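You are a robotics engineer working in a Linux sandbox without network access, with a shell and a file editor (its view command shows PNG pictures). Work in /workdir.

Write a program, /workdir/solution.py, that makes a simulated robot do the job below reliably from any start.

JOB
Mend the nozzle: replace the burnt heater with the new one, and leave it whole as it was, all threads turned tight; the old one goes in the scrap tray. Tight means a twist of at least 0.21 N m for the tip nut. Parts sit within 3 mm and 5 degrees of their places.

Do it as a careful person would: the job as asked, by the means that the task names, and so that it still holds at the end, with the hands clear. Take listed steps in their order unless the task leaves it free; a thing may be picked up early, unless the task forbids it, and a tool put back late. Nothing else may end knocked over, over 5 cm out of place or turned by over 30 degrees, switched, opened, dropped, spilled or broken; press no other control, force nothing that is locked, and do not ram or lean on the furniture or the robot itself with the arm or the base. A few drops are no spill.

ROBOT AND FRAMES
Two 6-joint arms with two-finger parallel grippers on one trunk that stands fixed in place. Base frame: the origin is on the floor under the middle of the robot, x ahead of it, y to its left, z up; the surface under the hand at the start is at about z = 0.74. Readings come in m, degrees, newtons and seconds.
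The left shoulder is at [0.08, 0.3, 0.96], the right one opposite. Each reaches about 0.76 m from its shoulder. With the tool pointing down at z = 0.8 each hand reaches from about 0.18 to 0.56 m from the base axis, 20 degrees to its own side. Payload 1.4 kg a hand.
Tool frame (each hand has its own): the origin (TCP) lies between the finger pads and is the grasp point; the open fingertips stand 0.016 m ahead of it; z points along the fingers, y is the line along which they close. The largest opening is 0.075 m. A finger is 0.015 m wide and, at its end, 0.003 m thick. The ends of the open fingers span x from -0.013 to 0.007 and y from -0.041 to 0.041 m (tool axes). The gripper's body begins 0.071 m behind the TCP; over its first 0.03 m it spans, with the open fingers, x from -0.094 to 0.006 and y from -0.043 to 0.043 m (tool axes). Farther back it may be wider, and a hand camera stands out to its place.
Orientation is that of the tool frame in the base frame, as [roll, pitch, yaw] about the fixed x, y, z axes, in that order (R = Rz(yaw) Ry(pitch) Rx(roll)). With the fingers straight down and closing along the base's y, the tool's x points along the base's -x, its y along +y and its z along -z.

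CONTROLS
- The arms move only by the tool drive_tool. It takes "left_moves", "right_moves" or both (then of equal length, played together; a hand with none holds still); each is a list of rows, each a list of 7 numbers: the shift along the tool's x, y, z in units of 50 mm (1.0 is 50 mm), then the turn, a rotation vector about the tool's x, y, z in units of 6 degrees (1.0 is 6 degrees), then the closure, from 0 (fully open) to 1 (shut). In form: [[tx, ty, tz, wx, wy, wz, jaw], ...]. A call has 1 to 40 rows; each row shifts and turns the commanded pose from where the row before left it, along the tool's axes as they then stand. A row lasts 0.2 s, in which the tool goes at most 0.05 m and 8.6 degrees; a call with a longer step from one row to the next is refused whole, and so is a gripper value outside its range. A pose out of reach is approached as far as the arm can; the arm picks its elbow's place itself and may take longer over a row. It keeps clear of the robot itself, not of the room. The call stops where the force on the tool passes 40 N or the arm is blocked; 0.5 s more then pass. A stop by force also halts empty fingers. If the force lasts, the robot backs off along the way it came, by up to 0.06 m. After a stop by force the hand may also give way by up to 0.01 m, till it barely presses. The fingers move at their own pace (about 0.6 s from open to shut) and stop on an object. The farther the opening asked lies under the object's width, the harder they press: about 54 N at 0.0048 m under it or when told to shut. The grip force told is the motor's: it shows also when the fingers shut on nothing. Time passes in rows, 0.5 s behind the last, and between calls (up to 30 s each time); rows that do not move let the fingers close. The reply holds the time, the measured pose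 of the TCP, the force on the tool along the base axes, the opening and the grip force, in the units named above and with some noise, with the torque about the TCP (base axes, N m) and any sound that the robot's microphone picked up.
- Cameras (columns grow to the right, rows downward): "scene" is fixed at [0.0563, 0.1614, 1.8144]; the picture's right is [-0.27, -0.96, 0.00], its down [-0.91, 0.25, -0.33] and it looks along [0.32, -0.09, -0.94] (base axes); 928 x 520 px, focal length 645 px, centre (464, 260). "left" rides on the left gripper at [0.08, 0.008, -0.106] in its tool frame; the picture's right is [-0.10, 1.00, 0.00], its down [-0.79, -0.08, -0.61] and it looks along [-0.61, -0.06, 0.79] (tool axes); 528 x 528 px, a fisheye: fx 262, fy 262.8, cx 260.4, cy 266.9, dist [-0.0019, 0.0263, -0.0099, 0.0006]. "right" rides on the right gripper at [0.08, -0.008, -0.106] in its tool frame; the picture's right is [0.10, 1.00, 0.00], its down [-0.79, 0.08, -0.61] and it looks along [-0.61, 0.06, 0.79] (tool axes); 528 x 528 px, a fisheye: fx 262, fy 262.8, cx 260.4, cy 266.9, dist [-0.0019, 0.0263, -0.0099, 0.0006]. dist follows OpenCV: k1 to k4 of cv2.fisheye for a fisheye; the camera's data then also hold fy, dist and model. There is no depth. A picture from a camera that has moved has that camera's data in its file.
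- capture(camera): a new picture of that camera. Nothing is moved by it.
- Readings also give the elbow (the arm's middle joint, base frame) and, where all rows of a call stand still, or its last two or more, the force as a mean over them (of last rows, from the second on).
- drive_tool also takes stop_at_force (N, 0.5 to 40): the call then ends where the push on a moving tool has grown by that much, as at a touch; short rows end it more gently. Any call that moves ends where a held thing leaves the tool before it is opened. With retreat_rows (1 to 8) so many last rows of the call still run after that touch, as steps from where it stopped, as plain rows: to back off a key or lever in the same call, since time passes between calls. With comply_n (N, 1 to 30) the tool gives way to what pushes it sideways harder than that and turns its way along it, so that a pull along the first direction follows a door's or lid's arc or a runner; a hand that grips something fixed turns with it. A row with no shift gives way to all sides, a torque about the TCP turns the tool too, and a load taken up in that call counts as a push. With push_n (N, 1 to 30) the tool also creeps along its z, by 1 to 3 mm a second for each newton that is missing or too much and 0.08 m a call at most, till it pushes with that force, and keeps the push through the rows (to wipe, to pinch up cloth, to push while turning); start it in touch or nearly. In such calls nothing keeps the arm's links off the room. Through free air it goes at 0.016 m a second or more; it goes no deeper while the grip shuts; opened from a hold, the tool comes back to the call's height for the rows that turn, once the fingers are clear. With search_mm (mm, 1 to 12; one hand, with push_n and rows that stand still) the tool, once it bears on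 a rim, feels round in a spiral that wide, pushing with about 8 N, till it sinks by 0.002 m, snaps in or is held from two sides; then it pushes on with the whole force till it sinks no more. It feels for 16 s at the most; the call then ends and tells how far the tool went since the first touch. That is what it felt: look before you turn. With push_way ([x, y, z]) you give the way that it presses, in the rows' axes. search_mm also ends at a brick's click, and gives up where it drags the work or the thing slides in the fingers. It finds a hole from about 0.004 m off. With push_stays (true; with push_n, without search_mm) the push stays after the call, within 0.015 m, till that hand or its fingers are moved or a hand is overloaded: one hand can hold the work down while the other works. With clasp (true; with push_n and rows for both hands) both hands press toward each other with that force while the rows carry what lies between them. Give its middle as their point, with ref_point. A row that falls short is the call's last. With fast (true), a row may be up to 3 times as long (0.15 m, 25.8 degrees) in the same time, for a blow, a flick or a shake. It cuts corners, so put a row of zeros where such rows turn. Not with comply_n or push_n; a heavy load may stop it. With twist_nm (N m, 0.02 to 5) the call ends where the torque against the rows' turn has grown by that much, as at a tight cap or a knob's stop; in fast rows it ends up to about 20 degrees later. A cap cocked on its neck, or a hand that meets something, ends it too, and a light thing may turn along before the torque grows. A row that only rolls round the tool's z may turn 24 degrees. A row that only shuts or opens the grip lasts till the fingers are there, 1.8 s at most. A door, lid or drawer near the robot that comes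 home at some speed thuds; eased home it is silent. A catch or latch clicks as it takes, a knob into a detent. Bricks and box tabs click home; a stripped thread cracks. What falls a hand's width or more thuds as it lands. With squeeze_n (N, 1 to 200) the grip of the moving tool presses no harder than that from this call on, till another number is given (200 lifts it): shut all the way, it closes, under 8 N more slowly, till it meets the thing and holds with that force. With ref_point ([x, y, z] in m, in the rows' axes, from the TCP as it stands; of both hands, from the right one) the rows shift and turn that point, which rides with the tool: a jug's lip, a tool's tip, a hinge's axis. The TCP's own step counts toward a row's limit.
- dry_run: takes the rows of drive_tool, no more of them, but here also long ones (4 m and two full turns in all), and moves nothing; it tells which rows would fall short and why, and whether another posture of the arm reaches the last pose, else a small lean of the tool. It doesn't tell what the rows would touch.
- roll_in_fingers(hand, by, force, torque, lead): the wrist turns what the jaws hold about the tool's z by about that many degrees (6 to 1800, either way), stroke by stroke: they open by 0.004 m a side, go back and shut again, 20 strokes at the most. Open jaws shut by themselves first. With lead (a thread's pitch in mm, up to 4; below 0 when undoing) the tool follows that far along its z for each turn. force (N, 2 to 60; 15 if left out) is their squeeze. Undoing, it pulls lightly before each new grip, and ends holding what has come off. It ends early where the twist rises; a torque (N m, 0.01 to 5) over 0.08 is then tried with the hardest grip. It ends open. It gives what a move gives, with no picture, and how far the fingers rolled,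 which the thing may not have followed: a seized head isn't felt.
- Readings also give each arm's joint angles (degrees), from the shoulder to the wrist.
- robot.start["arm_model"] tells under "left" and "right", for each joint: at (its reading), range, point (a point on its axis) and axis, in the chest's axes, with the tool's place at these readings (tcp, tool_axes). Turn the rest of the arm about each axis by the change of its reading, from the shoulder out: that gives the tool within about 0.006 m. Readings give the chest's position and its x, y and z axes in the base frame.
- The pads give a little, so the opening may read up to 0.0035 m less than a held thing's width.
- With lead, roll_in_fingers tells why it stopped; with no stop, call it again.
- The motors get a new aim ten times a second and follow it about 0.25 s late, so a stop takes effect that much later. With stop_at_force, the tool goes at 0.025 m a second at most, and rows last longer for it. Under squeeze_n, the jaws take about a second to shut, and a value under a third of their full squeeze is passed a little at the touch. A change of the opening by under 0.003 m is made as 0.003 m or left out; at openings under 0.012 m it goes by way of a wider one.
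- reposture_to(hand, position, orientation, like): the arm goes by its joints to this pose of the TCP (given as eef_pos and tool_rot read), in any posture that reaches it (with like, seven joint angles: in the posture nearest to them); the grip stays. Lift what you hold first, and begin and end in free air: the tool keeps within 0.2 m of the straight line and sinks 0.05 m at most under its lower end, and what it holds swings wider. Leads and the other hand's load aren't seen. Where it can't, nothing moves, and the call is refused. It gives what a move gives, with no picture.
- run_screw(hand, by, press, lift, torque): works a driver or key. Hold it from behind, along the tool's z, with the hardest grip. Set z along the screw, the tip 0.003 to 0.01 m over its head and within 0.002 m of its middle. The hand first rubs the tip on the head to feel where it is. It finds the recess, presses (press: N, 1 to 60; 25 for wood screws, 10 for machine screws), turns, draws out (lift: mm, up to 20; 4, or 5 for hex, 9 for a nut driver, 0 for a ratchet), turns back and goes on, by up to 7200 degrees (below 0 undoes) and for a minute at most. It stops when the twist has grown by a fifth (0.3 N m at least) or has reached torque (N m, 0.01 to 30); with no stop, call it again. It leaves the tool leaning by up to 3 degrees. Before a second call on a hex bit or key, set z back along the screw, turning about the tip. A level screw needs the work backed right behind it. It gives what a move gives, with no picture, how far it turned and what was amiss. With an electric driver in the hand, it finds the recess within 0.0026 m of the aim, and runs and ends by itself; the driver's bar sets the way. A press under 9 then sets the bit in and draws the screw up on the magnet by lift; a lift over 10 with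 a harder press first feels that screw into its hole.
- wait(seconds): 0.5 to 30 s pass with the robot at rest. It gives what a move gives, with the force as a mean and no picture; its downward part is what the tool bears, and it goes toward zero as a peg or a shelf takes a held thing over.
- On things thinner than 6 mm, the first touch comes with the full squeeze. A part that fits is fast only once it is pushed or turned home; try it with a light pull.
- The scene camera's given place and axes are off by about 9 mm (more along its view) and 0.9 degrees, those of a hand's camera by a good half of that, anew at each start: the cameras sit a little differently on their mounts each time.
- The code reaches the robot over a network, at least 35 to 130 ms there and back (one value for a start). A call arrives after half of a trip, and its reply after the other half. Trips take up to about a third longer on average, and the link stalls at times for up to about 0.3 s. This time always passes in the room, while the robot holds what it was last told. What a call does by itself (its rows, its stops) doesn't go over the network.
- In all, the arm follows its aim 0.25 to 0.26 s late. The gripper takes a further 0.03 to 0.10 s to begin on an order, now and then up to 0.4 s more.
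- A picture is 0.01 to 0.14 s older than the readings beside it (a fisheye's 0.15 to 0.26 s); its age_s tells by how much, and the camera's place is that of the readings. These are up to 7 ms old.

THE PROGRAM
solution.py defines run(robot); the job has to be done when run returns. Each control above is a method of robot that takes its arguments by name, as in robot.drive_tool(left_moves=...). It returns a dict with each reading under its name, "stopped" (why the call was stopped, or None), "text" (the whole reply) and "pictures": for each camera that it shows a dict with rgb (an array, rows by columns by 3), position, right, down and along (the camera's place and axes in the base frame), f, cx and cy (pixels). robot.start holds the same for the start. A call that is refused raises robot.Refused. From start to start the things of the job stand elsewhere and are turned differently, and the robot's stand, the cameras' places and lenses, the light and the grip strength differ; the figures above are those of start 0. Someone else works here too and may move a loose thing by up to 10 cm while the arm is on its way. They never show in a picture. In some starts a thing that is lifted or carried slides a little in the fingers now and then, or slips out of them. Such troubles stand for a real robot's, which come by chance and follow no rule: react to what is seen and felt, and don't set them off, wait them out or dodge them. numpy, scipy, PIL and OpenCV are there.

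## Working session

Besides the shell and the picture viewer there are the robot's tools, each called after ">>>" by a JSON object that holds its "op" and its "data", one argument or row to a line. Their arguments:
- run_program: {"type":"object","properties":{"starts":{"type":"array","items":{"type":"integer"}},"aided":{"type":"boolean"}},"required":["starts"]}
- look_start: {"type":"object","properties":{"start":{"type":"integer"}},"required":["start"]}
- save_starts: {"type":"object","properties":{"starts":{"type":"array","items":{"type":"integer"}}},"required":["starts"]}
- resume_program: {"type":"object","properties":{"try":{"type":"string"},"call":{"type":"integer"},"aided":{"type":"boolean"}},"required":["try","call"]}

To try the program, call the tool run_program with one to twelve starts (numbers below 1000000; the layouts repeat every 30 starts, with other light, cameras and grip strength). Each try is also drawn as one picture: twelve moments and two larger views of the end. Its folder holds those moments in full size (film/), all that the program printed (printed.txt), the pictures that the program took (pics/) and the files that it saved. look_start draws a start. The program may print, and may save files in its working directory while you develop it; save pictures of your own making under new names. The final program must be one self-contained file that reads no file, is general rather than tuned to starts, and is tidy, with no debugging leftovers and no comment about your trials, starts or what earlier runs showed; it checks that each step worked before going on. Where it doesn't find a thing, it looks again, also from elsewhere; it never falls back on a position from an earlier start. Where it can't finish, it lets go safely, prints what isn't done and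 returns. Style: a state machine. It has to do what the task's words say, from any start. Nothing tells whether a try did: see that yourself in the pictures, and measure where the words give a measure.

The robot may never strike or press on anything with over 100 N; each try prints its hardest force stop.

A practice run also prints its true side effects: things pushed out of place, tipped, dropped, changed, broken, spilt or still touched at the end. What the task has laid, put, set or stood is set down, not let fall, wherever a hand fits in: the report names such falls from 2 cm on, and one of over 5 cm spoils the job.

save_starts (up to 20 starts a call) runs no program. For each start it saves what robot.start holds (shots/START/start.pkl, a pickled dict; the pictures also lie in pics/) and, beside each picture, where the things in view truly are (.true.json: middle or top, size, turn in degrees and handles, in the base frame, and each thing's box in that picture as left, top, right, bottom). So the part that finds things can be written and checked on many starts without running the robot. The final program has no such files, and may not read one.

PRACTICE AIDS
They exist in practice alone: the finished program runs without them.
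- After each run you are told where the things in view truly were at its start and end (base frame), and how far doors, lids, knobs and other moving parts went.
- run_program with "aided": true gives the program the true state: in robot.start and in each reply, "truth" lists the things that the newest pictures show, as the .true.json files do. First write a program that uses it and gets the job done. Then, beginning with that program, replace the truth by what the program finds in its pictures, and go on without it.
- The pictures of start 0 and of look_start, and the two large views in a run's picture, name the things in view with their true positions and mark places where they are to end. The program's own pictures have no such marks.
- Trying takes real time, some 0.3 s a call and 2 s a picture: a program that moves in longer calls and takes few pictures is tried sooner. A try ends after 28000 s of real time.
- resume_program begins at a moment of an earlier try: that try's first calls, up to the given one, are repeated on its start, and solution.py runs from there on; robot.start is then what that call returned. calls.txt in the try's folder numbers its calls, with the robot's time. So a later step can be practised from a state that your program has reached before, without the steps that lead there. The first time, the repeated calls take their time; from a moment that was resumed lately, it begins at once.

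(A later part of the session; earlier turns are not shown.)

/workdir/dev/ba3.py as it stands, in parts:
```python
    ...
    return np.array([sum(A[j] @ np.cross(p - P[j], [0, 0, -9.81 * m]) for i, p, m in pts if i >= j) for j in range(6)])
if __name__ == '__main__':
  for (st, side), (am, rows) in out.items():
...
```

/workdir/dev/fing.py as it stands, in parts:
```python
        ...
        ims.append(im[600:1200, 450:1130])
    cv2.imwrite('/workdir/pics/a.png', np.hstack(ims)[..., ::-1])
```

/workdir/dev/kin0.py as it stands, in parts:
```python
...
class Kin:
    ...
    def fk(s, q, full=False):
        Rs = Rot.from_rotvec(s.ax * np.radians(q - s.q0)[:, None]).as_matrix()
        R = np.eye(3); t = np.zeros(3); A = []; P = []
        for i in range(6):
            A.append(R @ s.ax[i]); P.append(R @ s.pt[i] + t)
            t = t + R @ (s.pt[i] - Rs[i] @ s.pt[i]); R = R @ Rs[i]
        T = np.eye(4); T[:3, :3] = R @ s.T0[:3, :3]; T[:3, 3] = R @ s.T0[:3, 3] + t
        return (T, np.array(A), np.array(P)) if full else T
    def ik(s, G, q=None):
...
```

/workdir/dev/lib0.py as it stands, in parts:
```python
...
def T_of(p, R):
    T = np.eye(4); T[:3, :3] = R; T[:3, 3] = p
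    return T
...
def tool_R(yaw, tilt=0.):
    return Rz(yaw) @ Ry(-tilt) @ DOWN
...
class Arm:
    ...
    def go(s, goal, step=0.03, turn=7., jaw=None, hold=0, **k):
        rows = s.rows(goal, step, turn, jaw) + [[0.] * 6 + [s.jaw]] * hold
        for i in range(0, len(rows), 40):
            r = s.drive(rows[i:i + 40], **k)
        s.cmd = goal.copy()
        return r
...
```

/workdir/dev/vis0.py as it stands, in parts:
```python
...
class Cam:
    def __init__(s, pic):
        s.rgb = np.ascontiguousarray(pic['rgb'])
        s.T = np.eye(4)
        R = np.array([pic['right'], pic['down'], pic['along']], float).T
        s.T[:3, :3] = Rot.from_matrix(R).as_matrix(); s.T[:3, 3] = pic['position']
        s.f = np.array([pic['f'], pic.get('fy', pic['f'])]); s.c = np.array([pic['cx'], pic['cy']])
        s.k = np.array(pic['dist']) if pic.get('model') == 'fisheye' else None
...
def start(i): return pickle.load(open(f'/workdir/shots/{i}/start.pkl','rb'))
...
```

```bash
cd /workdir/dev && cat > e3.py <<'E'
def run(robot):
    A = Arm(robot, 'left'); K = Kin(robot.start, 'left')
    g = A.cmd.copy(); g[2, 3] = 0.96; A.go(g)
    A.go(T_of([0.44, 0.2, 0.94], tool_R(-15, 20)), hold=1)
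    qc = K.ik(A.cmd)[0]; sg = np.array([1, 1, -1, 1, 1, 1.])
    out = []
    for d in [.4] * 6 + [-.4] * 10 + [.4] * 8 + [-3, 3, -3, 3, 0, 0, -1.5, -1.5, 6, -6]:
        qc = qc + d * sg
        A.go(K.fk(qc), hold=0)
        q = K.ik(A.T, qc)[0]
        T, Ax, P = K.fk(q, True); J = np.vstack([np.cross(Ax, T[:3, 3] - P).T, Ax.T])
        out.append((d, qc, q, J.T @ np.r_[A.F, A.M]))
    pickle.dump(out, open('log.pkl', 'wb'))
E
cat lib0.py kin0.py e3.py > ../solution.py
```

```text
(no output)
```

>>> {"op": "run_program", "data": {
  "starts": [0,20]
}}

```text
start 0: the program ran to its end; ended at 33 s after 36 calls; force stops 0; side effects: none; picture: runs/005_start0/film.png
truly, at the start (base frame, m): new heater middle [0.28, -0.023, 0.768], turned -23.0 degrees; shield tube middle [0.48, 0.1, 0.823], turned -90.0 degrees; insulating ring middle [0.48, 0.1, 0.853], turned -90.0 degrees; tip nut middle [0.48, 0.1, 0.865], turned -90.0 degrees; tip cap middle [0.48, 0.1, 0.881], turned -90.0 degrees; burnt heater middle [0.48, 0.1, 0.817], turned -90.0 degrees; scrap top [0.5, -0.18, 0.744], turned -90.0 degrees; scrap tray middle [0.5, -0.18, 0.754], turned -90.0 degrees; core middle [0.249, 0.08, 0.764], turned -78.0 degrees; leaflet middle [0.758, 0.129, 0.873], turned -99.0 degrees
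truly, at the end (base frame, m): new heater middle [0.28, -0.023, 0.768], turned -23.0 degrees; shield tube middle [0.48, 0.1, 0.823], turned -90.0 degrees; insulating ring middle [0.48, 0.1, 0.853], turned -90.0 degrees; tip nut middle [0.48, 0.1, 0.865], turned -90.0 degrees; tip cap middle [0.48, 0.1, 0.881], turned -90.0 degrees; burnt heater middle [0.48, 0.1, 0.817], turned -90.0 degrees; scrap top [0.5, -0.18, 0.744], turned -90.0 degrees; scrap tray middle [0.5, -0.18, 0.754], turned -90.0 degrees; core middle [0.249, 0.08, 0.764], turned -78.0 degrees; leaflet middle [0.758, 0.129, 0.873], turned -99.0 degrees

start 20: the program ran to its end; ended at 30 s after 36 calls; force stops 0; side effects: none; picture: runs/005_start20/film.png
truly, at the start (base frame, m): new heater middle [0.576, 0.125, 0.768], turned 112.0 degrees; shield tube middle [0.48, 0.05, 0.823], turned -90.0 degrees; insulating ring middle [0.48, 0.05, 0.853], turned -90.0 degrees; tip nut middle [0.48, 0.05, 0.865], turned -90.0 degrees; tip cap middle [0.48, 0.05, 0.881], turned -90.0 degrees; burnt heater middle [0.48, 0.05, 0.817], turned -90.0 degrees; scrap top [0.458, -0.128, 0.744], turned -6.0 degrees; scrap tray middle [0.458, -0.128, 0.754], turned -6.0 degrees; core middle [0.249, 0.03, 0.764], turned -78.0 degrees; leaflet middle [0.777, 0.132, 0.873], turned -102.0 degrees
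truly, at the end (base frame, m): new heater middle [0.576, 0.125, 0.768], turned 112.0 degrees; shield tube middle [0.48, 0.05, 0.823], turned -90.0 degrees; insulating ring middle [0.48, 0.05, 0.853], turned -90.0 degrees; tip nut middle [0.48, 0.05, 0.865], turned -90.0 degrees; tip cap middle [0.48, 0.05, 0.881], turned -90.0 degrees; burnt heater middle [0.48, 0.05, 0.817], turned -90.0 degrees; scrap top [0.458, -0.128, 0.744], turned -6.0 degrees; scrap tray middle [0.458, -0.128, 0.754], turned -6.0 degrees; core middle [0.249, 0.03, 0.764], turned -78.0 degrees; leaflet middle [0.777, 0.132, 0.873], turned -102.0 degrees
```

```bash
cd /workdir/dev && python3 - <<'E'
import pickle, numpy as np
np.set_printoptions(formatter={'float':lambda v:f'{v:5.2f}'},linewidth=220)
a=pickle.load(open('/workdir/runs/005_start0/log.pkl','rb'));b=pickle.load(open('/workdir/runs/005_start20/log.pkl','rb'))
sg=np.array([1,1,-1,1,1,1])
for x,y in zip(a,b): print(f'{x[0]:4}',(x[1]-x[2])*sg,(y[1]-y[2])*sg)
for o in (a,b):
    L=np.array([x[1]-x[2] for x in o]);Tq=np.array([x[3] for x in o])
    print([np.polyfit(np.radians(L[:,j]),Tq[:,j],1).round(2) for j in range(6)])
E
```

```text
 0.4 [ 0.06 -0.71  0.02  0.13  0.28  0.37] [ 0.16 -0.93 -0.29 -0.15  0.29  0.08]
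 0.4 [ 0.25 -0.33  0.34  0.07  0.32  0.28] [ 0.39 -0.63  0.04  0.17  0.76  0.41]
 0.4 [ 0.48  0.08  0.70  0.42  0.76  0.52] [ 0.23 -0.18  0.01  0.19  0.68  0.28]
 0.4 [ 0.40  0.45  0.79  0.53  0.58  0.37] [ 0.17  0.14  0.07  0.21  0.54  0.25]
 0.4 [ 0.24  0.50  0.44  0.40  0.44  0.34] [ 0.29  0.54  0.44  0.58  0.85  0.39]
 0.4 [ 0.23  0.45  0.31  0.22  0.49  0.24] [ 0.41  0.44  0.31  0.34  0.84  0.42]
-0.4 [-0.07  0.15  0.04 -0.05  0.22 -0.06] [ 0.17  0.01 -0.12 -0.07  0.36  0.07]
-0.4 [-0.28 -0.23 -0.29 -0.31 -0.09 -0.47] [-0.06 -0.28 -0.44 -0.39 -0.02 -0.26]
-0.4 [-0.46 -0.51 -0.19 -0.31 -0.49 -0.28] [-0.19 -0.63 -0.49 -0.49 -0.23 -0.40]
-0.4 [-0.36 -0.87 -0.47 -0.53 -0.56 -0.58] [-0.09 -0.93 -0.33 -0.31 -0.28 -0.33]
-0.4 [-0.41 -1.37 -1.06 -1.00 -0.59 -0.46] [-0.24 -0.82 -0.06 -0.25 -0.74 -0.30]
-0.4 [-0.29 -1.14 -0.75 -0.80 -0.60 -0.28] [-0.33 -1.20 -0.29 -0.59 -0.94 -0.40]
-0.4 [-0.39 -1.00 -0.74 -0.74 -0.67 -0.30] [-0.11 -1.02 -0.47 -0.75 -0.58 -0.32]
-0.4 [-0.31 -0.81 -0.50 -0.70 -0.40 -0.24] [-0.32 -1.09 -0.48 -0.79 -0.94 -0.35]
-0.4 [-0.31 -0.83 -0.48 -0.46 -0.56 -0.56] [-0.10 -1.21 -0.65 -0.76 -0.50 -0.36]
-0.4 [-0.22 -1.07 -0.70 -0.75 -0.55 -0.41] [-0.39 -1.07 -0.59 -0.94 -0.88 -0.46]
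 0.4 [ 0.16 -0.64  0.02 -0.16 -0.16 -0.02] [-0.05 -0.76 -0.29 -0.54 -0.50 -0.12]
 0.4 [ 0.27 -0.29  0.36  0.13  0.11  0.30] [ 0.10 -0.38  0.09 -0.24 -0.19  0.05]
 0.4 [ 0.25  0.14  0.69  0.34  0.16  0.58] [ 0.32  0.05  0.41  0.15  0.08  0.37]
 0.4 [ 0.37  0.57  1.09  0.71  0.56  0.44] [ 0.13  0.39  0.60  0.31  0.24  0.12]
 0.4 [ 0.35  0.67  0.86  0.69  0.48  0.35] [ 0.22  0.63  0.56  0.43  0.57  0.32]
 0.4 [ 0.16  0.35  0.36  0.30  0.38  0.19] [ 0.35  0.77  0.62  0.65  0.85  0.37]
 0.4 [ 0.35  0.85  0.94  0.89  0.71  0.40] [ 0.35  0.51  0.31  0.50  0.78  0.30]
 0.4 [-0.04  0.74  0.92  0.75  0.16  0.05] [ 0.25  0.53  0.45  0.51  0.72  0.23]
  -3 [-0.18 -1.49 -0.87 -0.60 -0.18 -0.26] [-0.33 -1.17 -0.23 -0.37 -0.77 -0.49]
   3 [ 0.13  0.48  0.28  0.59  0.34  0.59] [ 0.17  0.99  0.59  0.78  0.32  0.25]
  -3 [-0.41 -1.48 -0.68 -0.32 -0.25 -0.47] [-0.17 -1.06 -0.22 -0.57 -0.61 -0.06]
   3 [-0.03  0.24  0.14  0.38  0.10  0.15] [ 0.10  0.59  0.42  0.41  0.31  0.19]
   0 [-0.02  0.12  0.04  0.29  0.10  0.16] [ 0.13  0.68  0.55  0.56  0.42  0.21]
   0 [-0.04  0.12  0.03  0.29  0.10  0.15] [ 0.13  0.68  0.53  0.53  0.42  0.21]
-1.5 [-0.39 -1.05 -0.51 -0.36 -0.63 -0.27] [-0.36 -0.78 -0.24 -0.16 -0.55 -0.62]
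-1.5 [-0.38 -1.06 -0.80 -0.74 -0.68 -0.54] [-0.54 -1.40 -0.82 -0.83 -1.04 -0.69]
   6 [-0.13  0.67  0.99  0.83  0.07  0.05] [ 0.00  0.68  0.40  0.48  0.62  0.28]
  -6 [-0.57 -0.93 -0.64 -0.51 -0.77 -0.53] [-0.13 -0.96 -0.37 -0.53 -0.83 -0.40]
[array([-23.53,  0.01]), array([12.94,  0.10]), array([-42.66,  0.02]), array([36.12,  0.02]), array([ 5.16, -0.01]), array([-5.57,  0.00])]
[array([-18.51,  0.01]), array([11.95,  0.16]), array([-65.01,  0.15]), array([36.54,  0.11]), array([ 2.05,  0.00]), array([-4.55, -0.00])]
```

```bash
cd /workdir/dev
cat > a_geom.py <<'E'
import math

import cv2
import numpy as np
from scipy.optimize import least_squares
from scipy.spatial.transform import Rotation

# ---------------------------------------------------------------------------
# Geometry helpers. Lengths are in metres, angles in degrees, poses are 4 x 4.
# ---------------------------------------------------------------------------
MM = 0.001
UP = np.array([0.0, 0.0, 1.0])
TABLE_Z = 0.74


def unit(v):
    v = np.asarray(v, float)
    return v / (np.linalg.norm(v, axis=-1, keepdims=True) + 1e-12)


def length(v):
    return float(np.linalg.norm(v))


def turn(vector):
    """Rotation matrix of a rotation vector."""
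    return cv2.Rodrigues(np.radians(np.asarray(vector, float)))[0]


def turn_of(matrix):
    return Rotation.from_matrix(matrix).as_rotvec(degrees=True)


def pose(position=(0, 0, 0), rotation=None):
    result = np.eye(4)
    result[:3, 3] = position
    if rotation is not None:
        result[:3, :3] = rotation
    return result


def inverse(p):
    return pose(-p[:3, :3].T @ p[:3, 3], p[:3, :3].T)


def apply(p, points):
    return np.asarray(points, float) @ p[:3, :3].T + p[:3, 3]


def shifted(p, shift):
    return pose(p[:3, 3] + shift, p[:3, :3])


def raised(p, height):
    return shifted(p, height * UP)


def nudged(p, step):
    """Shift a pose by step[:3] and turn it about its own origin by step[3:]."""
    return pose(p[:3, 3] + step[:3], turn(step[3:]) @ p[:3, :3])


def difference(a, b):
    """The step that nudges b onto a."""
    return np.r_[a[:3, 3] - b[:3, 3], turn_of(a[:3, :3] @ b[:3, :3].T)]


def hand_axes(heading, tilt):
    """Fingers down and leaning by tilt toward the heading, jaws level."""
    return turn([0, 0, heading]) @ turn([0, -tilt, 0]) @ np.diag([-1.0, 1.0, -1.0])


def bearing(v):
    return math.degrees(math.atan2(v[1], v[0]))


def direction(heading):
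    return np.array([math.cos(math.radians(heading)), math.sin(math.radians(heading)), 0.0])


def angle_between(a, b):
    return math.degrees(math.acos(np.clip(unit(a) @ unit(b), -1, 1)))


def wrapped(angle, period=360.0):
    return (angle + period / 2) % period - period / 2


# ---------------------------------------------------------------------------
# Kinematics, with the errors that lie between the readings and the real hand
# ---------------------------------------------------------------------------
JOINTS = [0, 1, 3, 4, 5, 6]


class Chain:
    """The arm as its readings describe it."""

    def __init__(self, start, side):
        model = start["arm_model"][side]
        chest = np.array(start["chest position"], float)
        chest = np.round(chest, 3)
        self.rest = np.array(model["at"], float)[JOINTS]
        self.limits = np.array(model["range"], float)[JOINTS]
        self.points = np.array(model["point"], float)[JOINTS] + chest
        self.axes = unit(np.array(model["axis"], float)[JOINTS])
        axes = Rotation.from_matrix(np.array(model["tool_axes"]).T).as_matrix()
        self.tool = pose(np.array(model["tcp"]) + chest, axes)

    def frames(self, q):
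        """Tool pose, and each joint's axis and a point on it."""
        rotation, shift = np.eye(3), np.zeros(3)
        axes, points = np.empty((6, 3)), np.empty((6, 3))
        for j in range(6):
            axes[j] = rotation @ self.axes[j]
            points[j] = rotation @ self.points[j] + shift
            rotation = rotation @ turn(self.axes[j] * (q[j] - self.rest[j]))
            shift = points[j] - rotation @ self.points[j]
        return pose(shift, rotation) @ self.tool, axes, points

    def forward(self, q):
        return self.frames(q)[0]

    def jacobian(self, q):
        """Step of the tool (m, degrees) for a degree of each joint."""
        tool, axes, points = self.frames(q)
        return tool, np.vstack([np.radians(np.cross(axes, tool[:3, 3] - points).T), axes.T])

    def solve(self, goal, q=None):
        """Joint angles for a tool pose, and whether they reach it."""
        q = self.rest.copy() if q is None else np.array(q, float)
        weight = np.array([200.0] * 3 + [1.0] * 3)
        for _ in range(40):
            tool, jac = self.jacobian(q)
            error = difference(goal, tool) * weight
            if np.abs(error).max() < 2e-3:
                return q, True
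            jac = jac * weight[:, None]
            step = np.linalg.solve(jac.T @ jac + 1e-4 * np.eye(6), jac.T @ error)
            q = q + step * min(1.0, 20.0 / np.abs(step).max())
            q[2] = max(q[2], 18.0)
        return q, False

    def room(self, q):
        """Degrees left to the nearest joint limit or to a stretched elbow."""
        return min((q - self.limits[:, 0]).min(), (self.limits[:, 1] - q).min(), (q[2] - 30.0) / 2)

    def weight_torques(self, q):
        tool, axes, points = self.frames(q)
        centres = np.array([(points[1] + points[2]) / 2, (points[2] + points[3]) / 2,
                            (points[3] + points[4]) / 2, points[5], apply(tool, [-0.035, 0, -0.09])])
        weights = -9.81 * np.array([1.4, 1.0, 0.45, 0.4, 0.7])
        torques = np.zeros(6)
        for j in range(1, 5):
            lever = weights[j - 1:] @ (centres[j - 1:] - points[j])
            torques[j] = axes[j, 0] * lever[1] - axes[j, 1] * lever[0]
        return torques


class Calibration:
    """Joint offsets, sag and a shift, fitted to hand poses seen by the camera."""

    PRIOR = np.r_[np.zeros(9), 0.07, 0.2, 0.5, 1.3]
    SPREAD = np.r_[1.5, 0.8, 0.8, 3, 2, 2, 12, 12, 8, 0.03, 0.12, 0.15, 0.25]
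    NOISE = np.array([1.2 * MM] * 3 + [0.2] * 3)
    PLAY = -0.16

    def __init__(self, chain):
        self.chain = chain
        self.values = self.PRIOR.copy()
        self.sightings = []
        self.trim = np.zeros(6)

    def real_joints(self, q, side):
        sag = np.r_[0, self.values[9:], 0] * self.chain.weight_torques(q)
        return q + self.values[:6] + sag + np.r_[self.PLAY * side, np.zeros(5)]

    def modelled(self, q, side):
        return shifted(self.chain.forward(self.real_joints(q, side)), self.values[6:9] * MM)

    def forward(self, q, side):
        """Real tool pose; side tells which way the first joint last moved."""
        return nudged(self.modelled(q, side), self.trim)

    def solve(self, goal, q, side=0.0):
        """The readings at which the real tool is at the goal."""
        goal = shifted(nudged(goal, -self.trim), -self.values[6:9] * MM)
        real, reached = self.chain.solve(goal, self.real_joints(q, side))
        for _ in range(3):
            q = q + real - self.real_joints(q, side)
        return q, reached

    def learn(self, q, side, seen):
        self.sightings = [s for s in self.sightings if np.abs(s[0] - q).max() > 4][-24:]
        self.sightings.append((q.copy(), side, seen))
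        for _ in range(2):
            rows = [np.diag(1 / self.SPREAD)]
            errors = [(self.PRIOR - self.values) / self.SPREAD]
            for joints, way, where in self.sightings:
                jac = self.chain.jacobian(self.real_joints(joints, way))[1]
                sag = (jac * self.chain.weight_torques(joints))[:, 1:5]
                rows.append(np.hstack([jac, np.eye(6)[:, :3] * MM, sag]) / self.NOISE[:, None])
                errors.append(difference(where, self.modelled(joints, way)) / self.NOISE)
            self.values = self.values + np.linalg.lstsq(np.vstack(rows), np.concatenate(errors), rcond=None)[0]
        self.trim = difference(seen, self.modelled(q, side))


E
cat > b_vision0.py <<'E'
# ---------------------------------------------------------------------------
# Pictures, and fitting the outlines of known shapes to them
# ---------------------------------------------------------------------------
GREEN = np.array([-0.3, 1.0, -0.7])
DARK = np.array([-0.3, -0.6, -0.1])
LIGHT = -DARK
ORANGE = np.array([1.0, -0.3, -0.7])
GOLD = np.array([0.6, 0.4, -1.0])


class Picture:
    def __init__(self, data):
        self.rgb = np.asarray(data["rgb"], np.float32)
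        axes = np.array([data["right"], data["down"], data["along"]], float).T
        self.pose = pose(data["position"], Rotation.from_matrix(axes).as_matrix())
        self.focal = np.array([data["f"], data.get("fy", data["f"])], float)
        self.centre = np.array([data["cx"], data["cy"]], float)
        self.dist = np.array(data["dist"], float) if data.get("model") == "fisheye" else None
        self.size = np.array(self.rgb.shape[1::-1])

    def stretch(self, theta):
        t2 = theta * theta
        k = self.dist
        return 1 + t2 * (k[0] + t2 * (k[1] + t2 * (k[2] + t2 * k[3])))

    def project(self, points):
        """Pixels of points that are given in the camera's frame."""
        if self.dist is None:
            return points[..., :2] / np.maximum(points[..., 2:], 1e-3) * self.focal + self.centre
        radius = np.hypot(points[..., 0], points[..., 1]) + 1e-12
        theta = np.arctan2(radius, points[..., 2])
        return points[..., :2] * (theta * self.stretch(theta) / radius)[..., None] * self.focal + self.centre

    def rays(self, pixels):
        flat = (np.asarray(pixels, float) - self.centre) / self.focal
        if self.dist is None:
            return unit(np.concatenate([flat, np.ones_like(flat[..., :1])], -1))
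        radius = np.linalg.norm(flat, axis=-1) + 1e-12
        theta = radius
        for _ in range(6):
            theta = radius / self.stretch(theta)
        return np.concatenate([flat * (np.sin(theta) / radius)[..., None], np.cos(theta)[..., None]], -1)

    def shows(self, pixels, margin=5):
        inside = (pixels > margin).all(-1) & (pixels < self.size - 1 - margin).all(-1)
        if self.dist is not None:
            inside &= np.linalg.norm(pixels - self.size / 2, axis=-1) < 0.525 * self.size[0] - margin
        return inside

    def colours(self, pixels):
        pixels = np.asarray(pixels, np.float32)
        return cv2.remap(self.rgb, pixels[..., 0], pixels[..., 1], cv2.INTER_LINEAR)

    def edges(self, pixels, normals, colours, reach):
        """Along each outward normal, the place where that colour falls off most."""
        steps = np.arange(-reach - 1.5, reach + 1.51, 0.5)
        line = pixels[:, None] + steps[None, :, None] * normals[:, None]
        along = np.stack([-normals[:, 1], normals[:, 0]], 1)[:, None]
        profile = sum(self.colours(line + aside * along) for aside in (-0.8, 0, 0.8)) / 3
        profile = np.einsum("nsc,nc->ns", profile, colours)
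        fall = profile[:, :-4] - profile[:, 4:]
        best = np.argmax(fall[:, 1:-1], 1) + 1
        before, peak, after = (fall[np.arange(len(best)), best + k] for k in (-1, 0, 1))
        offset = steps[best + 2] + 0.25 * (before - after) / np.minimum(before - 2 * peak + after, -1e-6)
        found = (peak >= before) & (peak >= after) & (peak > 6)
        return pixels + np.where(found, offset, 0)[:, None] * normals, found


def circle(radius, z, corners=36, centre=(0, 0), phase=0.0):
    angles = np.radians(phase + np.arange(corners) * 360.0 / corners)
    return np.stack([centre[0] + radius * np.cos(angles), centre[1] + radius * np.sin(angles),
                     np.full(corners, float(z))], 1) * MM


def lathe(*profile, **shape):
    """Corner points of a convex solid from (radius, height) pairs in mm."""
    return np.vstack([circle(radius, z, **shape) for radius, z in profile])


def block(half_x, half_y, low, high):
    return np.array([[x, y, z] for z in (low, high) for x in (-half_x, half_x) for y in (-half_y, half_y)]) * MM


def silhouette(points):
    """Outline of a convex solid seen from the origin, and its edges' inward normals."""
    ahead = unit(points.mean(0))
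    across = unit(np.cross(ahead, [0.31, 0.9, 0.1]))
    local = points @ np.array([across, np.cross(ahead, across), ahead]).T
    flat = (1000 * local[:, :2] / np.maximum(local[:, 2:], 1e-4)).astype(np.float32)
    outline = points[cv2.convexHull(flat, returnPoints=False)[:, 0]]
    normals = unit(np.cross(outline, np.roll(outline, -1, 0)))
    return outline, normals * np.sign(normals @ ahead)[:, None]


def outline_marks(picture, solids, spacing=2.5):
    """Visible points on the outlines of solids: points, pixel normals, colours.

    A solid is (corner points in the camera's frame, colour). Later solids hide
    earlier ones; one without a colour only hides.
    """
    outlines = [silhouette(points) for points, _ in solids]
    marks = [(np.zeros((0, 3)), np.zeros((0, 2)), np.zeros((0, 3)))]
    for k, (_, colour) in enumerate(solids):
        if colour is None:
            continue
        first, inward = outlines[k]
        second = np.roll(first, -1, 0)
        lengths = np.linalg.norm(picture.project(first) - picture.project(second), axis=1) + 1e-9
        ends = np.r_[0, np.cumsum(lengths)]
        places = np.arange(spacing / 2, min(ends[-1], 3000), spacing)
        edge = np.searchsorted(ends, places) - 1
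        way = second[edge] - first[edge]
        points = first[edge] + ((places - ends[edge]) / lengths[edge])[:, None] * way
        pixels = picture.project(points)
        along = unit(picture.project(points + 1e-3 * way) - pixels)
        normals = np.stack([along[:, 1], -along[:, 0]], 1)
        normals *= -np.sign(((picture.project(points + 1e-4 * inward[edge]) - pixels) * normals).sum(1))[:, None]
        seen = picture.shows(pixels)
        for _, cover in outlines[k + 1:]:
            seen &= (unit(points) @ cover.T).min(1) < -2.5 / picture.focal[0]
        marks.append((points[seen], normals[seen], np.tile(colour, (seen.sum(), 1))))
    return [np.vstack(column) for column in zip(*marks)]


def fit_outline(picture, marks_at, placing, spread, reaches, start=None):
    """Fit the values from which placing makes a pose in the camera's frame.

    Returns the values, the number of marks that lie on an edge, and their share.
    """
    spread = np.asarray(spread, float)
    values = np.zeros(len(spread)) if start is None else start / spread
    hits, total = 0, 1
    for reach in reaches:
        placed = placing(values * spread)
        points, normals, colours = marks_at(placed)
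        if len(points) < 8:
            return values * spread, 0, 0.0
        pixels, found = picture.edges(picture.project(points), normals, colours, reach)
        own = apply(inverse(placed), points)[found]
        pixels, normals, total = pixels[found], normals[found], len(points)
        soft = max(0.35, reach / 6)

        def misses(v):
            return ((picture.project(apply(placing(v * spread), own)) - pixels) * normals).sum(1)

        for _ in range(5):
            miss = misses(values)
            jac = np.stack([(misses(values + 1e-3 * e) - miss) / 1e-3 for e in np.eye(len(values))], 1)
            weight = 1 / (soft ** 2 + miss ** 2) / 4
            normal = jac.T @ (jac * weight[:, None]) + np.eye(len(values))
            values = values - np.linalg.solve(normal, jac.T @ (weight * miss) + values)
        hits = int((np.abs(misses(values)) < 0.8).sum())
    return values * spread, hits, hits / total


# One finger's outline as the hand camera sees it (mm, tool frame, y from the pad's face).
FINGER_OUTLINE = np.array([[-48.14, 1.93, -35.72], [-6.39, -0.11, 12.8], [6.23, 0.22, 15.16],
                           [7.43, 2.59, 14.4], [7.61, 7.4, -13.24], [7.53, 23.43, -51.61]]) * MM
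FINGER_TIP = np.vstack([FINGER_OUTLINE[1:5], np.array([[7.5, 0, -13], [-29, 1, -13], [-29, 7, -13]]) * MM])
FINGER_ROOT = np.vstack([FINGER_OUTLINE[[0, 4, 5]], np.array([[7.5, 0, -13], [-29, 1, -13], [7.5, 2, -70],
                                                              [7.5, 26, -70], [-75, 2, -70], [-75, 26, -70]]) * MM])


def on_finger(points, side, gap):
    return points * [1, side, 1] + [0, side * gap / 2, 0]


def finger_solids(tool, gap):
    """The fingers, as solids that hide things, for a tool pose in the camera's frame."""
    return [(apply(tool, on_finger(part, side, gap)), None) for side in (1, -1) for part in (FINGER_TIP, FINGER_ROOT)]


def fit_mount(picture, mount, gap):
    """Where the camera really sits on the hand, from the open fingers' outlines."""
    def marks_at(tool):
        points, normals = [], []
        for side in (1, -1):
            corners = apply(tool, on_finger(FINGER_OUTLINE, side, gap))
            for edge, (count, begin, end) in enumerate([(34, 0.15, 1), (7, 0, 1), (3, 0, 1), (14, 0, 1), (28, 0, 0.9)]):
                way = corners[edge + 1] - corners[edge]
                line = corners[edge] + np.outer(begin + (end - begin) * (np.arange(count) + 0.5) / count, way)
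                along = unit(picture.project(line + 1e-3 * way) - picture.project(line))
                points.append(line)
                normals.append(side * np.stack([along[:, 1], -along[:, 0]], 1))
        points = np.vstack(points)
        return points, np.vstack(normals), np.tile([-0.2, -0.4, -0.4], (len(points), 1))

    def placing(step):
        return inverse(mount @ nudged(np.eye(4), step))

    spread = [3 * MM, 3 * MM, 6 * MM, 0.32, 0.32, 0.32]
    step, _, share = fit_outline(picture, marks_at, placing, spread, (24, 16, 10, 6, 3, 2, 2))
    return inverse(placing(step)), share


# The fixture, in a frame on the nozzle's axis at the table's level.
FIXTURE = ([(block(44.8, 75, 0, 9.9), GREEN)]
           + [(lathe((6.3, 10), (6.3, 16), corners=6, centre=(x, y)), DARK) for x in (-28, 28) for y in (-58.15, 58.15)]
           + [(block(35.7, 35.7, 10, 30.2), DARK), (lathe((24, 30), (24, 50)), None)])


def placed_solids(where, solids):
    return [(apply(where, points), colour) for points, colour in solids]


E
cat > c_arm0.py <<'E'
# ---------------------------------------------------------------------------
# One arm: friction-compensated moves of the real hand
# ---------------------------------------------------------------------------
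FULL_GAP = 0.075


class Arm:
    FRICTION = np.array([0.3, 0.8, 0.55, 0.55, 0.6, 0.37])

    def __init__(self, robot, side):
        self.robot, self.side = robot, side
        self.chain = Chain(robot.start, side)
        self.calibration = Calibration(self.chain)
        self.q = self.chain.rest.copy()
        self.play = 0.0
        self.note(robot.start)
        self.command = self.read.copy()
        self.bias = np.zeros(6)
        self.jaw = 1 - self.gap / FULL_GAP
        self.jaw = 0.0
        self.first_picture = Picture(robot.start["pictures"][side])
        self.mount = inverse(self.read) @ self.first_picture.pose

    def note(self, reply):
        side = self.side
        self.reply = reply
        rotation = Rotation.from_euler("xyz", reply[side + "_tool_rot"], degrees=True).as_matrix()
        self.read = pose(reply[side + "_eef_pos"], rotation)
        before = self.q
        self.q = self.chain.solve(self.read, np.array(reply[side + "_joint angles"])[JOINTS])[0]
        self.play = float(np.clip(self.play + (self.q[0] - before[0]) / abs(Calibration.PLAY), -1, 1))
        self.gap = reply[side + "_finger_gap"]
        self.force = np.array(reply.get(side + "_mean force", reply[side + "_wrist_force"]), float)
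        self.torque = np.array(reply[side + "_torque"], float)
        return reply

    @property
    def pose(self):
        return self.calibration.forward(self.q, self.play)

    @property
    def lag(self):
        return self.chain.solve(self.command, self.q)[0] - self.q

    def send(self, commands, rest=0, **options):
        """Play commanded tool poses, one row each (more where a step is long)."""
        rows = []
        for goal in commands:
            step = difference(goal, self.command)
            count = max(1, math.ceil(length(step[:3]) / 0.045), math.ceil(length(step[3:]) / 8.2))
            for _ in range(count):
                axes = self.command[:3, :3].T
                rows.append([*map(float, axes @ step[:3] / count / 0.05), *map(float, axes @ step[3:] / count / 6), self.jaw])
                self.command = nudged(self.command, step / count)
        rows += [[0.0] * 6 + [self.jaw]] * rest
        for first in range(0, len(rows), 40):
            reply = self.note(self.robot.drive_tool(**{self.side + "_moves": rows[first:first + 40]}, **options))
            if reply["stopped"]:
                self.command = self.read.copy()
                break
        return reply

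    def joint_path(self, goals, step=0.03, swing=7.0):
        """Joint readings along straight lines of the real hand through the goals."""
        here, q, path = self.pose, self.q, []
        for goal in goals:
            way = difference(goal, here)
            count = max(1, math.ceil(length(way[:3]) / step), math.ceil(length(way[3:]) / swing))
            for k in range(1, count + 1):
                target = nudged(here, way * k / count)
                new, reached = self.calibration.solve(target, q, self.play)
                if not reached or self.chain.room(new) < -4:
                    raise RuntimeError(f"unreachable {target[:3, 3]} {new}")
                q = new
                path.append(q)
            here = goal
        return path

    def follow(self, path, rest=0, **options):
        """Follow joint readings, each joint led by what its friction takes."""
        commands, before = [], self.q
        for q in path:
            lead = self.FRICTION * np.clip((q - before) / 0.12, -1, 1)
            commands.append(self.chain.forward(q + lead + self.bias))
            before = q
        return self.send(commands, rest, **options)

    def move(self, *goals, step=0.03, swing=7.0, rest=0, **options):
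        return self.follow(self.joint_path(goals, step, swing), rest, **options)

    def settle(self, goal, within=0.7 * MM, tries=6):
        for _ in range(tries):
            if length((goal - self.pose)[:3, 3]) < within and length(difference(goal, self.pose)[3:]) < 0.8:
                return True
            path = self.joint_path([goal])
            self.follow(path)
            self.bias = np.clip(self.bias + 0.4 * (path[-1] - self.q), -1.5, 1.5)
        return False

    def set_gap(self, gap, **options):
        self.jaw = float(np.clip(1 - gap / FULL_GAP, 0, 1))
        return self.send([], 1, **options)

    def photo(self):
        return Picture(self.robot.capture(camera=self.side)["pictures"][self.side])


E
cat > x_dev.py <<'E'
import pickle
np.set_printoptions(precision=4, suppress=True, linewidth=200)
LOG = []
def show(a, tag='', goal=None):
    r = a.reply
    e = '' if goal is None else f" miss={(difference(a.pose, goal)*[1e3,1e3,1e3,1,1,1]).round(1)}"
    snd = [l for l in r['text'].split('\n') if not l.startswith(('left', 'right', 'chest', 'clock'))]
    print(f"{tag} t={r['clock']:.1f} p={(a.pose[:3,3]*1000).round(1)}{e} lag={a.lag.round(1)} F={a.force.round(1)} Mz={a.torque[2]} gap={a.gap} g={r[a.side+'_grip_force']} {r['stopped'] or ''} {snd or ''}")
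def truth_of(r):
    return {t['name']: t for t in r.get('truth', [])}
def tshow(r, *names):
    t = truth_of(r)
    print('    truth', [(n, t[n]['centre'], t[n]['yaw'], t[n]['tilt']) for n in names if n in t])
def locate(a, N, tag='', extra=(), reaches=(6, 3, 2, 2)):
    r = a.robot.capture(camera=a.side); pic = Picture(r['pictures'][a.side])
    guess = a.pose
    fingers = finger_solids(inverse(a.mount), a.gap)
    solids = FIXTURE + [(lathe((18.5, 50), (18.5, 118), (12, 150)), None)]
    def placing(step): return inverse(nudged(guess, step) @ a.mount) @ N
    step, hits, share = fit_outline(pic, lambda p: outline_marks(pic, placed_solids(p, solids) + fingers), placing, [10*MM]*3 + [3]*3, reaches)
    print(f'  locate {tag} step={(step*[1e3,1e3,1e3,1,1,1]).round(1)} hits={hits} share={share:.2f}')
    if hits > 80 and share > .55: a.calibration.learn(a.q, a.play, nudged(guess, step))
    LOG.append(dict(tag=tag, side=a.side, pic=r['pictures'][a.side], tool=a.pose, mount=a.mount, gap=a.gap, truth=truth_of(r), N=N))
    return r
def shot(a, tag=''):
    r = a.robot.capture(camera=a.side)
    LOG.append(dict(tag=tag, side=a.side, pic=r['pictures'][a.side], tool=a.pose, mount=a.mount, gap=a.gap, truth=truth_of(r)))
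    return r
def save():
    pickle.dump(LOG, open('log.pkl', 'wb'))
def hand_at(point, heading, tilt, grip=(0, 0, 0.008)):
    R = hand_axes(heading, tilt)
    return pose(np.asarray(point) - R @ np.array(grip), R)
def setup(robot, viewer=True):
    L, R = Arm(robot, 'left'), Arm(robot, 'right')
    tr = truth_of(robot.start)
    N = pose([*tr['tip cap']['centre'][:2], TABLE_Z])
    for a in (L, R):
        a.mount, share = fit_mount(a.first_picture, a.mount, a.gap); print('mount', a.mount[:3, 3], share)
    n = N[:3, 3]; h = bearing(n - [0.06, 0.3, 0])
    L.move(raised(L.pose, 0.07), hand_at(n + [0, 0, 0.21] - 0.07 * direction(h), h, 15), rest=1)
    locate(L, N, 'first', reaches=(30, 20, 12, 8, 5, 3, 2, 2))
    if viewer:
        hr = bearing(n - [0.06, -0.3, 0])
        R.move(raised(R.pose, 0.05), hand_at(n + [0, 0, 0.2] - 0.17 * direction(hr + 25), hr + 25, 40), rest=1)
        locate(R, N, 'first', reaches=(30, 20, 12, 8, 5, 3, 2, 2))
    return L, R, N, n, h
E
cat > e4.py <<'E'
def run(robot):
    try: body(robot)
    finally: save()
def body(robot):
    L, R, N, n, h = setup(robot)
    L.jaw = 1 - 0.05 / FULL_GAP
    g = hand_at(n + [0, 0, 0.141], h, 15)
    L.move(raised(g, 0.03)); locate(L, N, 'above')
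    L.settle(raised(g, 0.03)); show(L, 'above', raised(g, 0.03))
    L.move(g, step=0.008); show(L, 'down', g); locate(L, N, 'at cap')
    for i in range(4):
        L.settle(g, tries=1); show(L, 'settle', g)
    locate(L, N, 'at cap2'); shot(R, 'at cap')
    L.set_gap(0, squeeze_n=40); show(L, 'grip', g); locate(L, N, 'grip'); shot(R, 'grip')
    for dz in (0.01, 0.02, 0.03, 0.04, 0.05):
        L.move(raised(g, dz), step=0.006); show(L, 'pull', raised(g, dz)); tshow(shot(R, 'pull'), 'tip cap')
    locate(L, N, 'pulled')
    p = n + [-0.08, 0.2, 0]; hp = bearing(p - [0.06, 0.3, 0])
    gp = hand_at(p + [0, 0, 0.009], hp, 15)
    L.move(raised(gp, 0.17), raised(gp, 0.012)); show(L, 'over', raised(gp, 0.012)); tshow(locate(L, N, 'over'), 'tip cap')
    L.move(raised(gp, -0.004), step=0.003); show(L, 'down', gp); tshow(locate(L, N, 'down'), 'tip cap')
    L.set_gap(0.05); show(L, 'open', gp)
    L.move(raised(gp, 0.03)); tshow(locate(L, N, 'left'), 'tip cap')
    g = hand_at(n + [0, 0, 0.128], 0, 15)
    L.move(raised(gp, 0.19), raised(g, 0.04)); locate(L, N, 'above nut'); shot(R, 'nut')
    L.move(g, step=0.008); L.settle(g); locate(L, N, 'at nut'); L.settle(g); show(L, 'at nut', g); shot(R, 'nut')
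E
cat > mk.sh <<'E'
cd /workdir/dev; cat "$@" > ../solution.py; python3 -m py_compile ../solution.py && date
E
sh mk.sh a_geom.py b_vision0.py c_arm0.py x_dev.py e4.py
```

```text
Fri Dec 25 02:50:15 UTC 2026
```

>>> {"op": "run_program", "data": {
  "starts": [0],
  "aided": true
}}

```text
start 0: the program ran to its end; ended at 54 s after 59 calls; force stops 0; side effects: none; picture: runs/006_start0/film.png
truly, at the start (base frame, m): new heater middle [0.28, -0.023, 0.768], turned -23.0 degrees; shield tube middle [0.48, 0.1, 0.823], turned -90.0 degrees; insulating ring middle [0.48, 0.1, 0.853], turned -90.0 degrees; tip nut middle [0.48, 0.1, 0.865], turned -90.0 degrees; tip cap middle [0.48, 0.1, 0.881], turned -90.0 degrees; burnt heater middle [0.48, 0.1, 0.817], turned -90.0 degrees; scrap top [0.5, -0.18, 0.744], turned -90.0 degrees; scrap tray middle [0.5, -0.18, 0.754], turned -90.0 degrees; core middle [0.249, 0.08, 0.764], turned -78.0 degrees; leaflet middle [0.758, 0.129, 0.873], turned -99.0 degrees
truly, at the end (base frame, m): new heater middle [0.28, -0.023, 0.768], turned -23.0 degrees; shield tube middle [0.48, 0.1, 0.823], turned -90.0 degrees; insulating ring middle [0.48, 0.1, 0.853], turned -90.0 degrees; tip nut middle [0.48, 0.1, 0.865], turned -90.0 degrees; tip cap middle [0.395, 0.3, 0.748], turned -65.0 degrees; burnt heater middle [0.48, 0.1, 0.817], turned -90.0 degrees; scrap top [0.5, -0.18, 0.744], turned -90.0 degrees; scrap tray middle [0.5, -0.18, 0.754], turned -90.0 degrees; core middle [0.249, 0.08, 0.764], turned -78.0 degrees; leaflet middle [0.758, 0.129, 0.873], turned -99.0 degrees

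grip t=21.4 p=[478.8 101.6 888.4] miss=[ 0.7  0.7 -0.3  0.2 -0.1  0. ] lag=[ 0.  -0.8  0.  -0.3  0.5 -0.1] F=[ 0.9 -0.4 -0.1] Mz=0.02 gap=0.0208 g=32.0  
  locate grip step=[-0.3 -0.7  0.2  0.  -0.  -0.2] hits=299 share=0.90
pull t=22.9 p=[478.4 100.2 898.8] miss=[ 0.2 -0.6  0.   0.1  0.   0.1] lag=[-0.2 -1.2 -0.2  0.3 -0.6  0.1] F=[-0.2  0.8 -0.8] Mz=0.0 gap=0.0208 g=32.7  ['heard: pop']
    truth [('tip cap', [0.48, 0.1, 0.891], -90.0, 0)]
pull t=24.1 p=[477.6 100.6 906.3] miss=[-0.6 -0.3 -2.4  0.2  0.3 -0.1] lag=[-0.1 -1.3 -0.5  0.4 -0.2 -0.1] F=[-2.3  0.4 -1.4] Mz=0.01 gap=0.0208 g=32.0  
    truth [('tip cap', [0.479, 0.1, 0.899], -90.0, 0)]
pull t=25.5 p=[478.8 100.4 919.2] miss=[ 0.7 -0.5  0.5  0.1 -0.1 -0.1] lag=[-0.2 -0.9 -0.1  0.3 -0.2  0.1] F=[ 0.1  0.2 -1.6] Mz=0.03 gap=0.0208 g=32.2  
    truth [('tip cap', [0.481, 0.1, 0.911], -90.0, 0)]
pull t=26.7 p=[478.  100.3 926.3] miss=[-0.1 -0.6 -2.5  0.   0.1 -0.1] lag=[-0.1 -0.3 -0.8  0.8 -0.3  0.1] F=[-1.1  0.3 -1.2] Mz=0.02 gap=0.0208 g=32.1  
    truth [('tip cap', [0.48, 0.101, 0.919], -90.0, 0)]
pull t=28.3 p=[478.3 101.1 937.1] miss=[ 0.2  0.2 -1.6 -0.   0.  -0. ] lag=[-0.   0.3 -0.9  0.8  0.2  0.1] F=[ 0.8 -1.1 -0.1] Mz=0.0 gap=0.0208 g=32.0  
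    truth [('tip cap', [0.48, 0.101, 0.93], -90.0, 0)]
  locate pulled step=[-0.7  1.2  0.3  0.  -0.3  0.3] hits=252 share=0.89
over t=32.1 p=[395.7 301.2 769.1] miss=[-2.2  1.2  0.3  0.1 -0.2  0. ] lag=[ 0.1  1.1 -0.3 -0.1 -0.1  0.2] F=[-0.3  0.1 -0.2] Mz=-0.01 gap=0.0208 g=32.2  
  locate over step=[-2.  -0.8 -0.5 -0.2  1.   0.3] hits=158 share=0.81
    truth [('tip cap', [0.394, 0.3, 0.761], -64.0, 0)]
down t=34.2 p=[395.  300.9 755.5] miss=[-3.   0.9 -1.2 -0.   0.4  0.1] lag=[ 0.2  1.2  0.  -1.5  0.1 -0. ] F=[-1.4 -0.2  6.2] Mz=0.02 gap=0.0208 g=31.6  
  locate down step=[-0.2 -0.4  0.1 -0.1 -0.1  0.1] hits=143 share=0.73
    truth [('tip cap', [0.395, 0.3, 0.749], -65.0, 0)]
open t=35.4 p=[395.7 305.3 755.8] miss=[-2.2  5.3 -0.9  0.7  0.2  0.5] lag=[ 0.6  1.1  0.2 -1.5 -0.6  0.3] F=[-2.2  1.3  6.3] Mz=-0.01 gap=0.0497 g=0.0  
  locate left step=[-0.2 -0.5 -0.9  0.2 -0.1 -0.3] hits=156 share=0.83
    truth [('tip cap', [0.395, 0.3, 0.748], -65.0, 0)]
  locate above nut step=[ 0.7  0.8  0.8 -0.  -0.3 -0.1] hits=285 share=0.90
  locate at nut step=[ 0.7  0.5 -0.6  0.   0.1 -0. ] hits=324 share=0.89
at nut t=53.3 p=[477.9 101.3 876.7] miss=[-0.1  1.3  1.   0.4 -0.2 -0.2] lag=[ 0.   0.7 -0.8 -0.1  0.3 -0. ] F=[-3.6  1.4  0.2] Mz=0.0 gap=0.0498 g=0.1
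```

```bash
cd /workdir/dev && head -18 ../runs/006_start0/printed.txt; cat > view.py <<'E'
import sys, pickle, glob, cv2, numpy as np
def load(run):
    d = glob.glob(f'/workdir/runs/{run}')[0]
    return pickle.load(open(d + '/log.pkl', 'rb'))
def sheet(items, box=None, z=2, cols=4, out='/workdir/pics/a.png', gamma=1.):
    ims = []
    for e in items:
        im = e['pic']['rgb'] if isinstance(e, dict) else e
        b = e.get('box', box) if isinstance(e, dict) else box
        if b: im = im[b[1]:b[3], b[0]:b[2]]
        if gamma != 1: im = (255 * (im / 255.) ** gamma).astype(np.uint8)
        im = cv2.resize(np.ascontiguousarray(im), None, fx=z, fy=z, interpolation=cv2.INTER_CUBIC)
        if isinstance(e, dict): cv2.putText(im, str(e.get('i', '')) + ' ' + e['tag'], (4, 16), 0, 0.55, (255, 255, 0), 1)
        ims.append(im)
    h = max(i.shape[0] for i in ims); w = max(i.shape[1] for i in ims)
    W = np.zeros((h * ((len(ims) + cols - 1) // cols), w * min(cols, len(ims)), 3), np.uint8)
    for k, im in enumerate(ims): W[k // cols * h:k // cols * h + im.shape[0], k % cols * w:k % cols * w + im.shape[1]] = im
    cv2.imwrite(out, W[..., ::-1])
if __name__ == '__main__':
    log = load(sys.argv[1])
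    for i, e in enumerate(log): e['i'] = i
    if len(sys.argv) == 2:
        print([(i, e['side'][0], e['tag']) for i, e in enumerate(log)])
    else:
        idx = eval(sys.argv[2]); box = eval(sys.argv[3]) if len(sys.argv) > 3 else None
        sheet([log[i] for i in idx], box, float(sys.argv[4]) if len(sys.argv) > 4 else 1, int(sys.argv[5]) if len(sys.argv) > 5 else 4, gamma=.75)
E
python3 view.py 006_start0; python3 view.py 006_start0 "[5,6,12,13,16,17,18,19]" "(170,110,370,330)" 2.4
```

```text
mount [ 0.0776  0.0053 -0.1051] 0.9709302325581395
mount [ 0.0752 -0.0046 -0.1101] 0.9244186046511628
  locate first step=[ 4.  -5.9 11.2 -1.8 -4.3 -2.5] hits=216 share=0.90
  locate first step=[ 4.2  3.9 13.9  0.7 -3.2 -0.1] hits=135 share=0.84
  locate above step=[ 0.2  1.4  1.2 -0.1 -0.4  0. ] hits=264 share=0.88
above t=13.5 p=[477.2 100.6 917.9] miss=[-1.  -0.3 -0.8 -0.1  0.3 -0.2] lag=[-0.1  0.3 -0.3  0.3 -0.4 -0.2] F=[-2.8  0.6 -0.5] Mz=0.01 gap=0.05 g=0.0  
down t=15.0 p=[477.5 101.7 886.9] miss=[-0.7  0.9 -1.8  0.1 -0.   0.1] lag=[-0.   0.9 -0.1 -0.1  0.3  0.1] F=[ 0.2  0.2 -0.1] Mz=-0.02 gap=0.05 g=0.1  
  locate at cap step=[ 0.6 -0.3 -0.2  0.   0.2  0. ] hits=300 share=0.90
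settle t=16.1 p=[478.  100.9 887.4] miss=[-0.2  0.  -1.3 -0.1  0.2 -0.1] lag=[-0.1 -1.1  0.2 -0.2 -0.   0.1] F=[-0.6  0.7 -0.7] Mz=0.0 gap=0.05 g=0.0  
settle t=17.0 p=[478.3 102.  887.3] miss=[ 0.2  1.1 -1.4  0.3  0.1  0.1] lag=[ 0.2 -1.1  0.1 -0.   0.5  0.4] F=[-0.4  0.4 -0.5] Mz=0.0 gap=0.05 g=0.0  
settle t=17.8 p=[477.5 100.8 887.8] miss=[-0.6 -0.1 -0.9 -0.2  0.2  0.1] lag=[ 0.  -1.1 -0.3  0.  -0.4 -0.1] F=[ 0.  -0.6 -1.8] Mz=0.02 gap=0.05 g=0.1  
settle t=18.7 p=[478.3 102.  888. ] miss=[ 0.2  1.1 -0.7  0.2 -0.   0.1] lag=[ 0.1 -0.7 -0.4 -0.1  0.5 -0.2] F=[ 0.7 -0.9  0. ] Mz=0.0 gap=0.05 g=0.2  
  locate at cap2 step=[-0.3 -0.1 -0.8  0.   0.1  0. ] hits=300 share=0.90
grip t=21.4 p=[478.8 101.6 888.4] miss=[ 0.7  0.7 -0.3  0.2 -0.1  0. ] lag=[ 0.  -0.8  0.  -0.3  0.5 -0.1] F=[ 0.9 -0.4 -0.1] Mz=0.02 gap=0.0208 g=32.0  
  locate grip step=[-0.3 -0.7  0.2  0.  -0.  -0.2] hits=299 share=0.90
pull t=22.9 p=[478.4 100.2 898.8] miss=[ 0.2 -0.6  0.   0.1  0.   0.1] lag=[-0.2 -1.2 -0.2  0.3 -0.6  0.1] F=[-0.2  0.8 -0.8] Mz=0.0 gap=0.0208 g=32.7  ['heard: pop']
    truth [('tip cap', [0.48, 0.1, 0.891], -90.0, 0)]
pull t=24.1 p=[477.6 100.6 906.3] miss=[-0.6 -0.3 -2.4  0.2  0.3 -0.1] lag=[-0.1 -1.3 -0.5  0.4 -0.2 -0.1] F=[-2.3  0.4 -1.4] Mz=0.01 gap=0.0208 g=32.0  
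[(0, 'l', 'first'), (1, 'r', 'first'), (2, 'l', 'above'), (3, 'l', 'at cap'), (4, 'l', 'at cap2'), (5, 'r', 'at cap'), (6, 'l', 'grip'), (7, 'r', 'grip'), (8, 'r', 'pull'), (9, 'r', 'pull'), (10, 'r', 'pull'), (11, 'r', 'pull'), (12, 'r', 'pull'), (13, 'l', 'pulled'), (14, 'l', 'over'), (15, 'l', 'down'), (16, 'l', 'left'), (17, 'l', 'above nut'), (18, 'r', 'nut'), (19, 'l', 'at nut'), (20, 'r', 'nut')]
```

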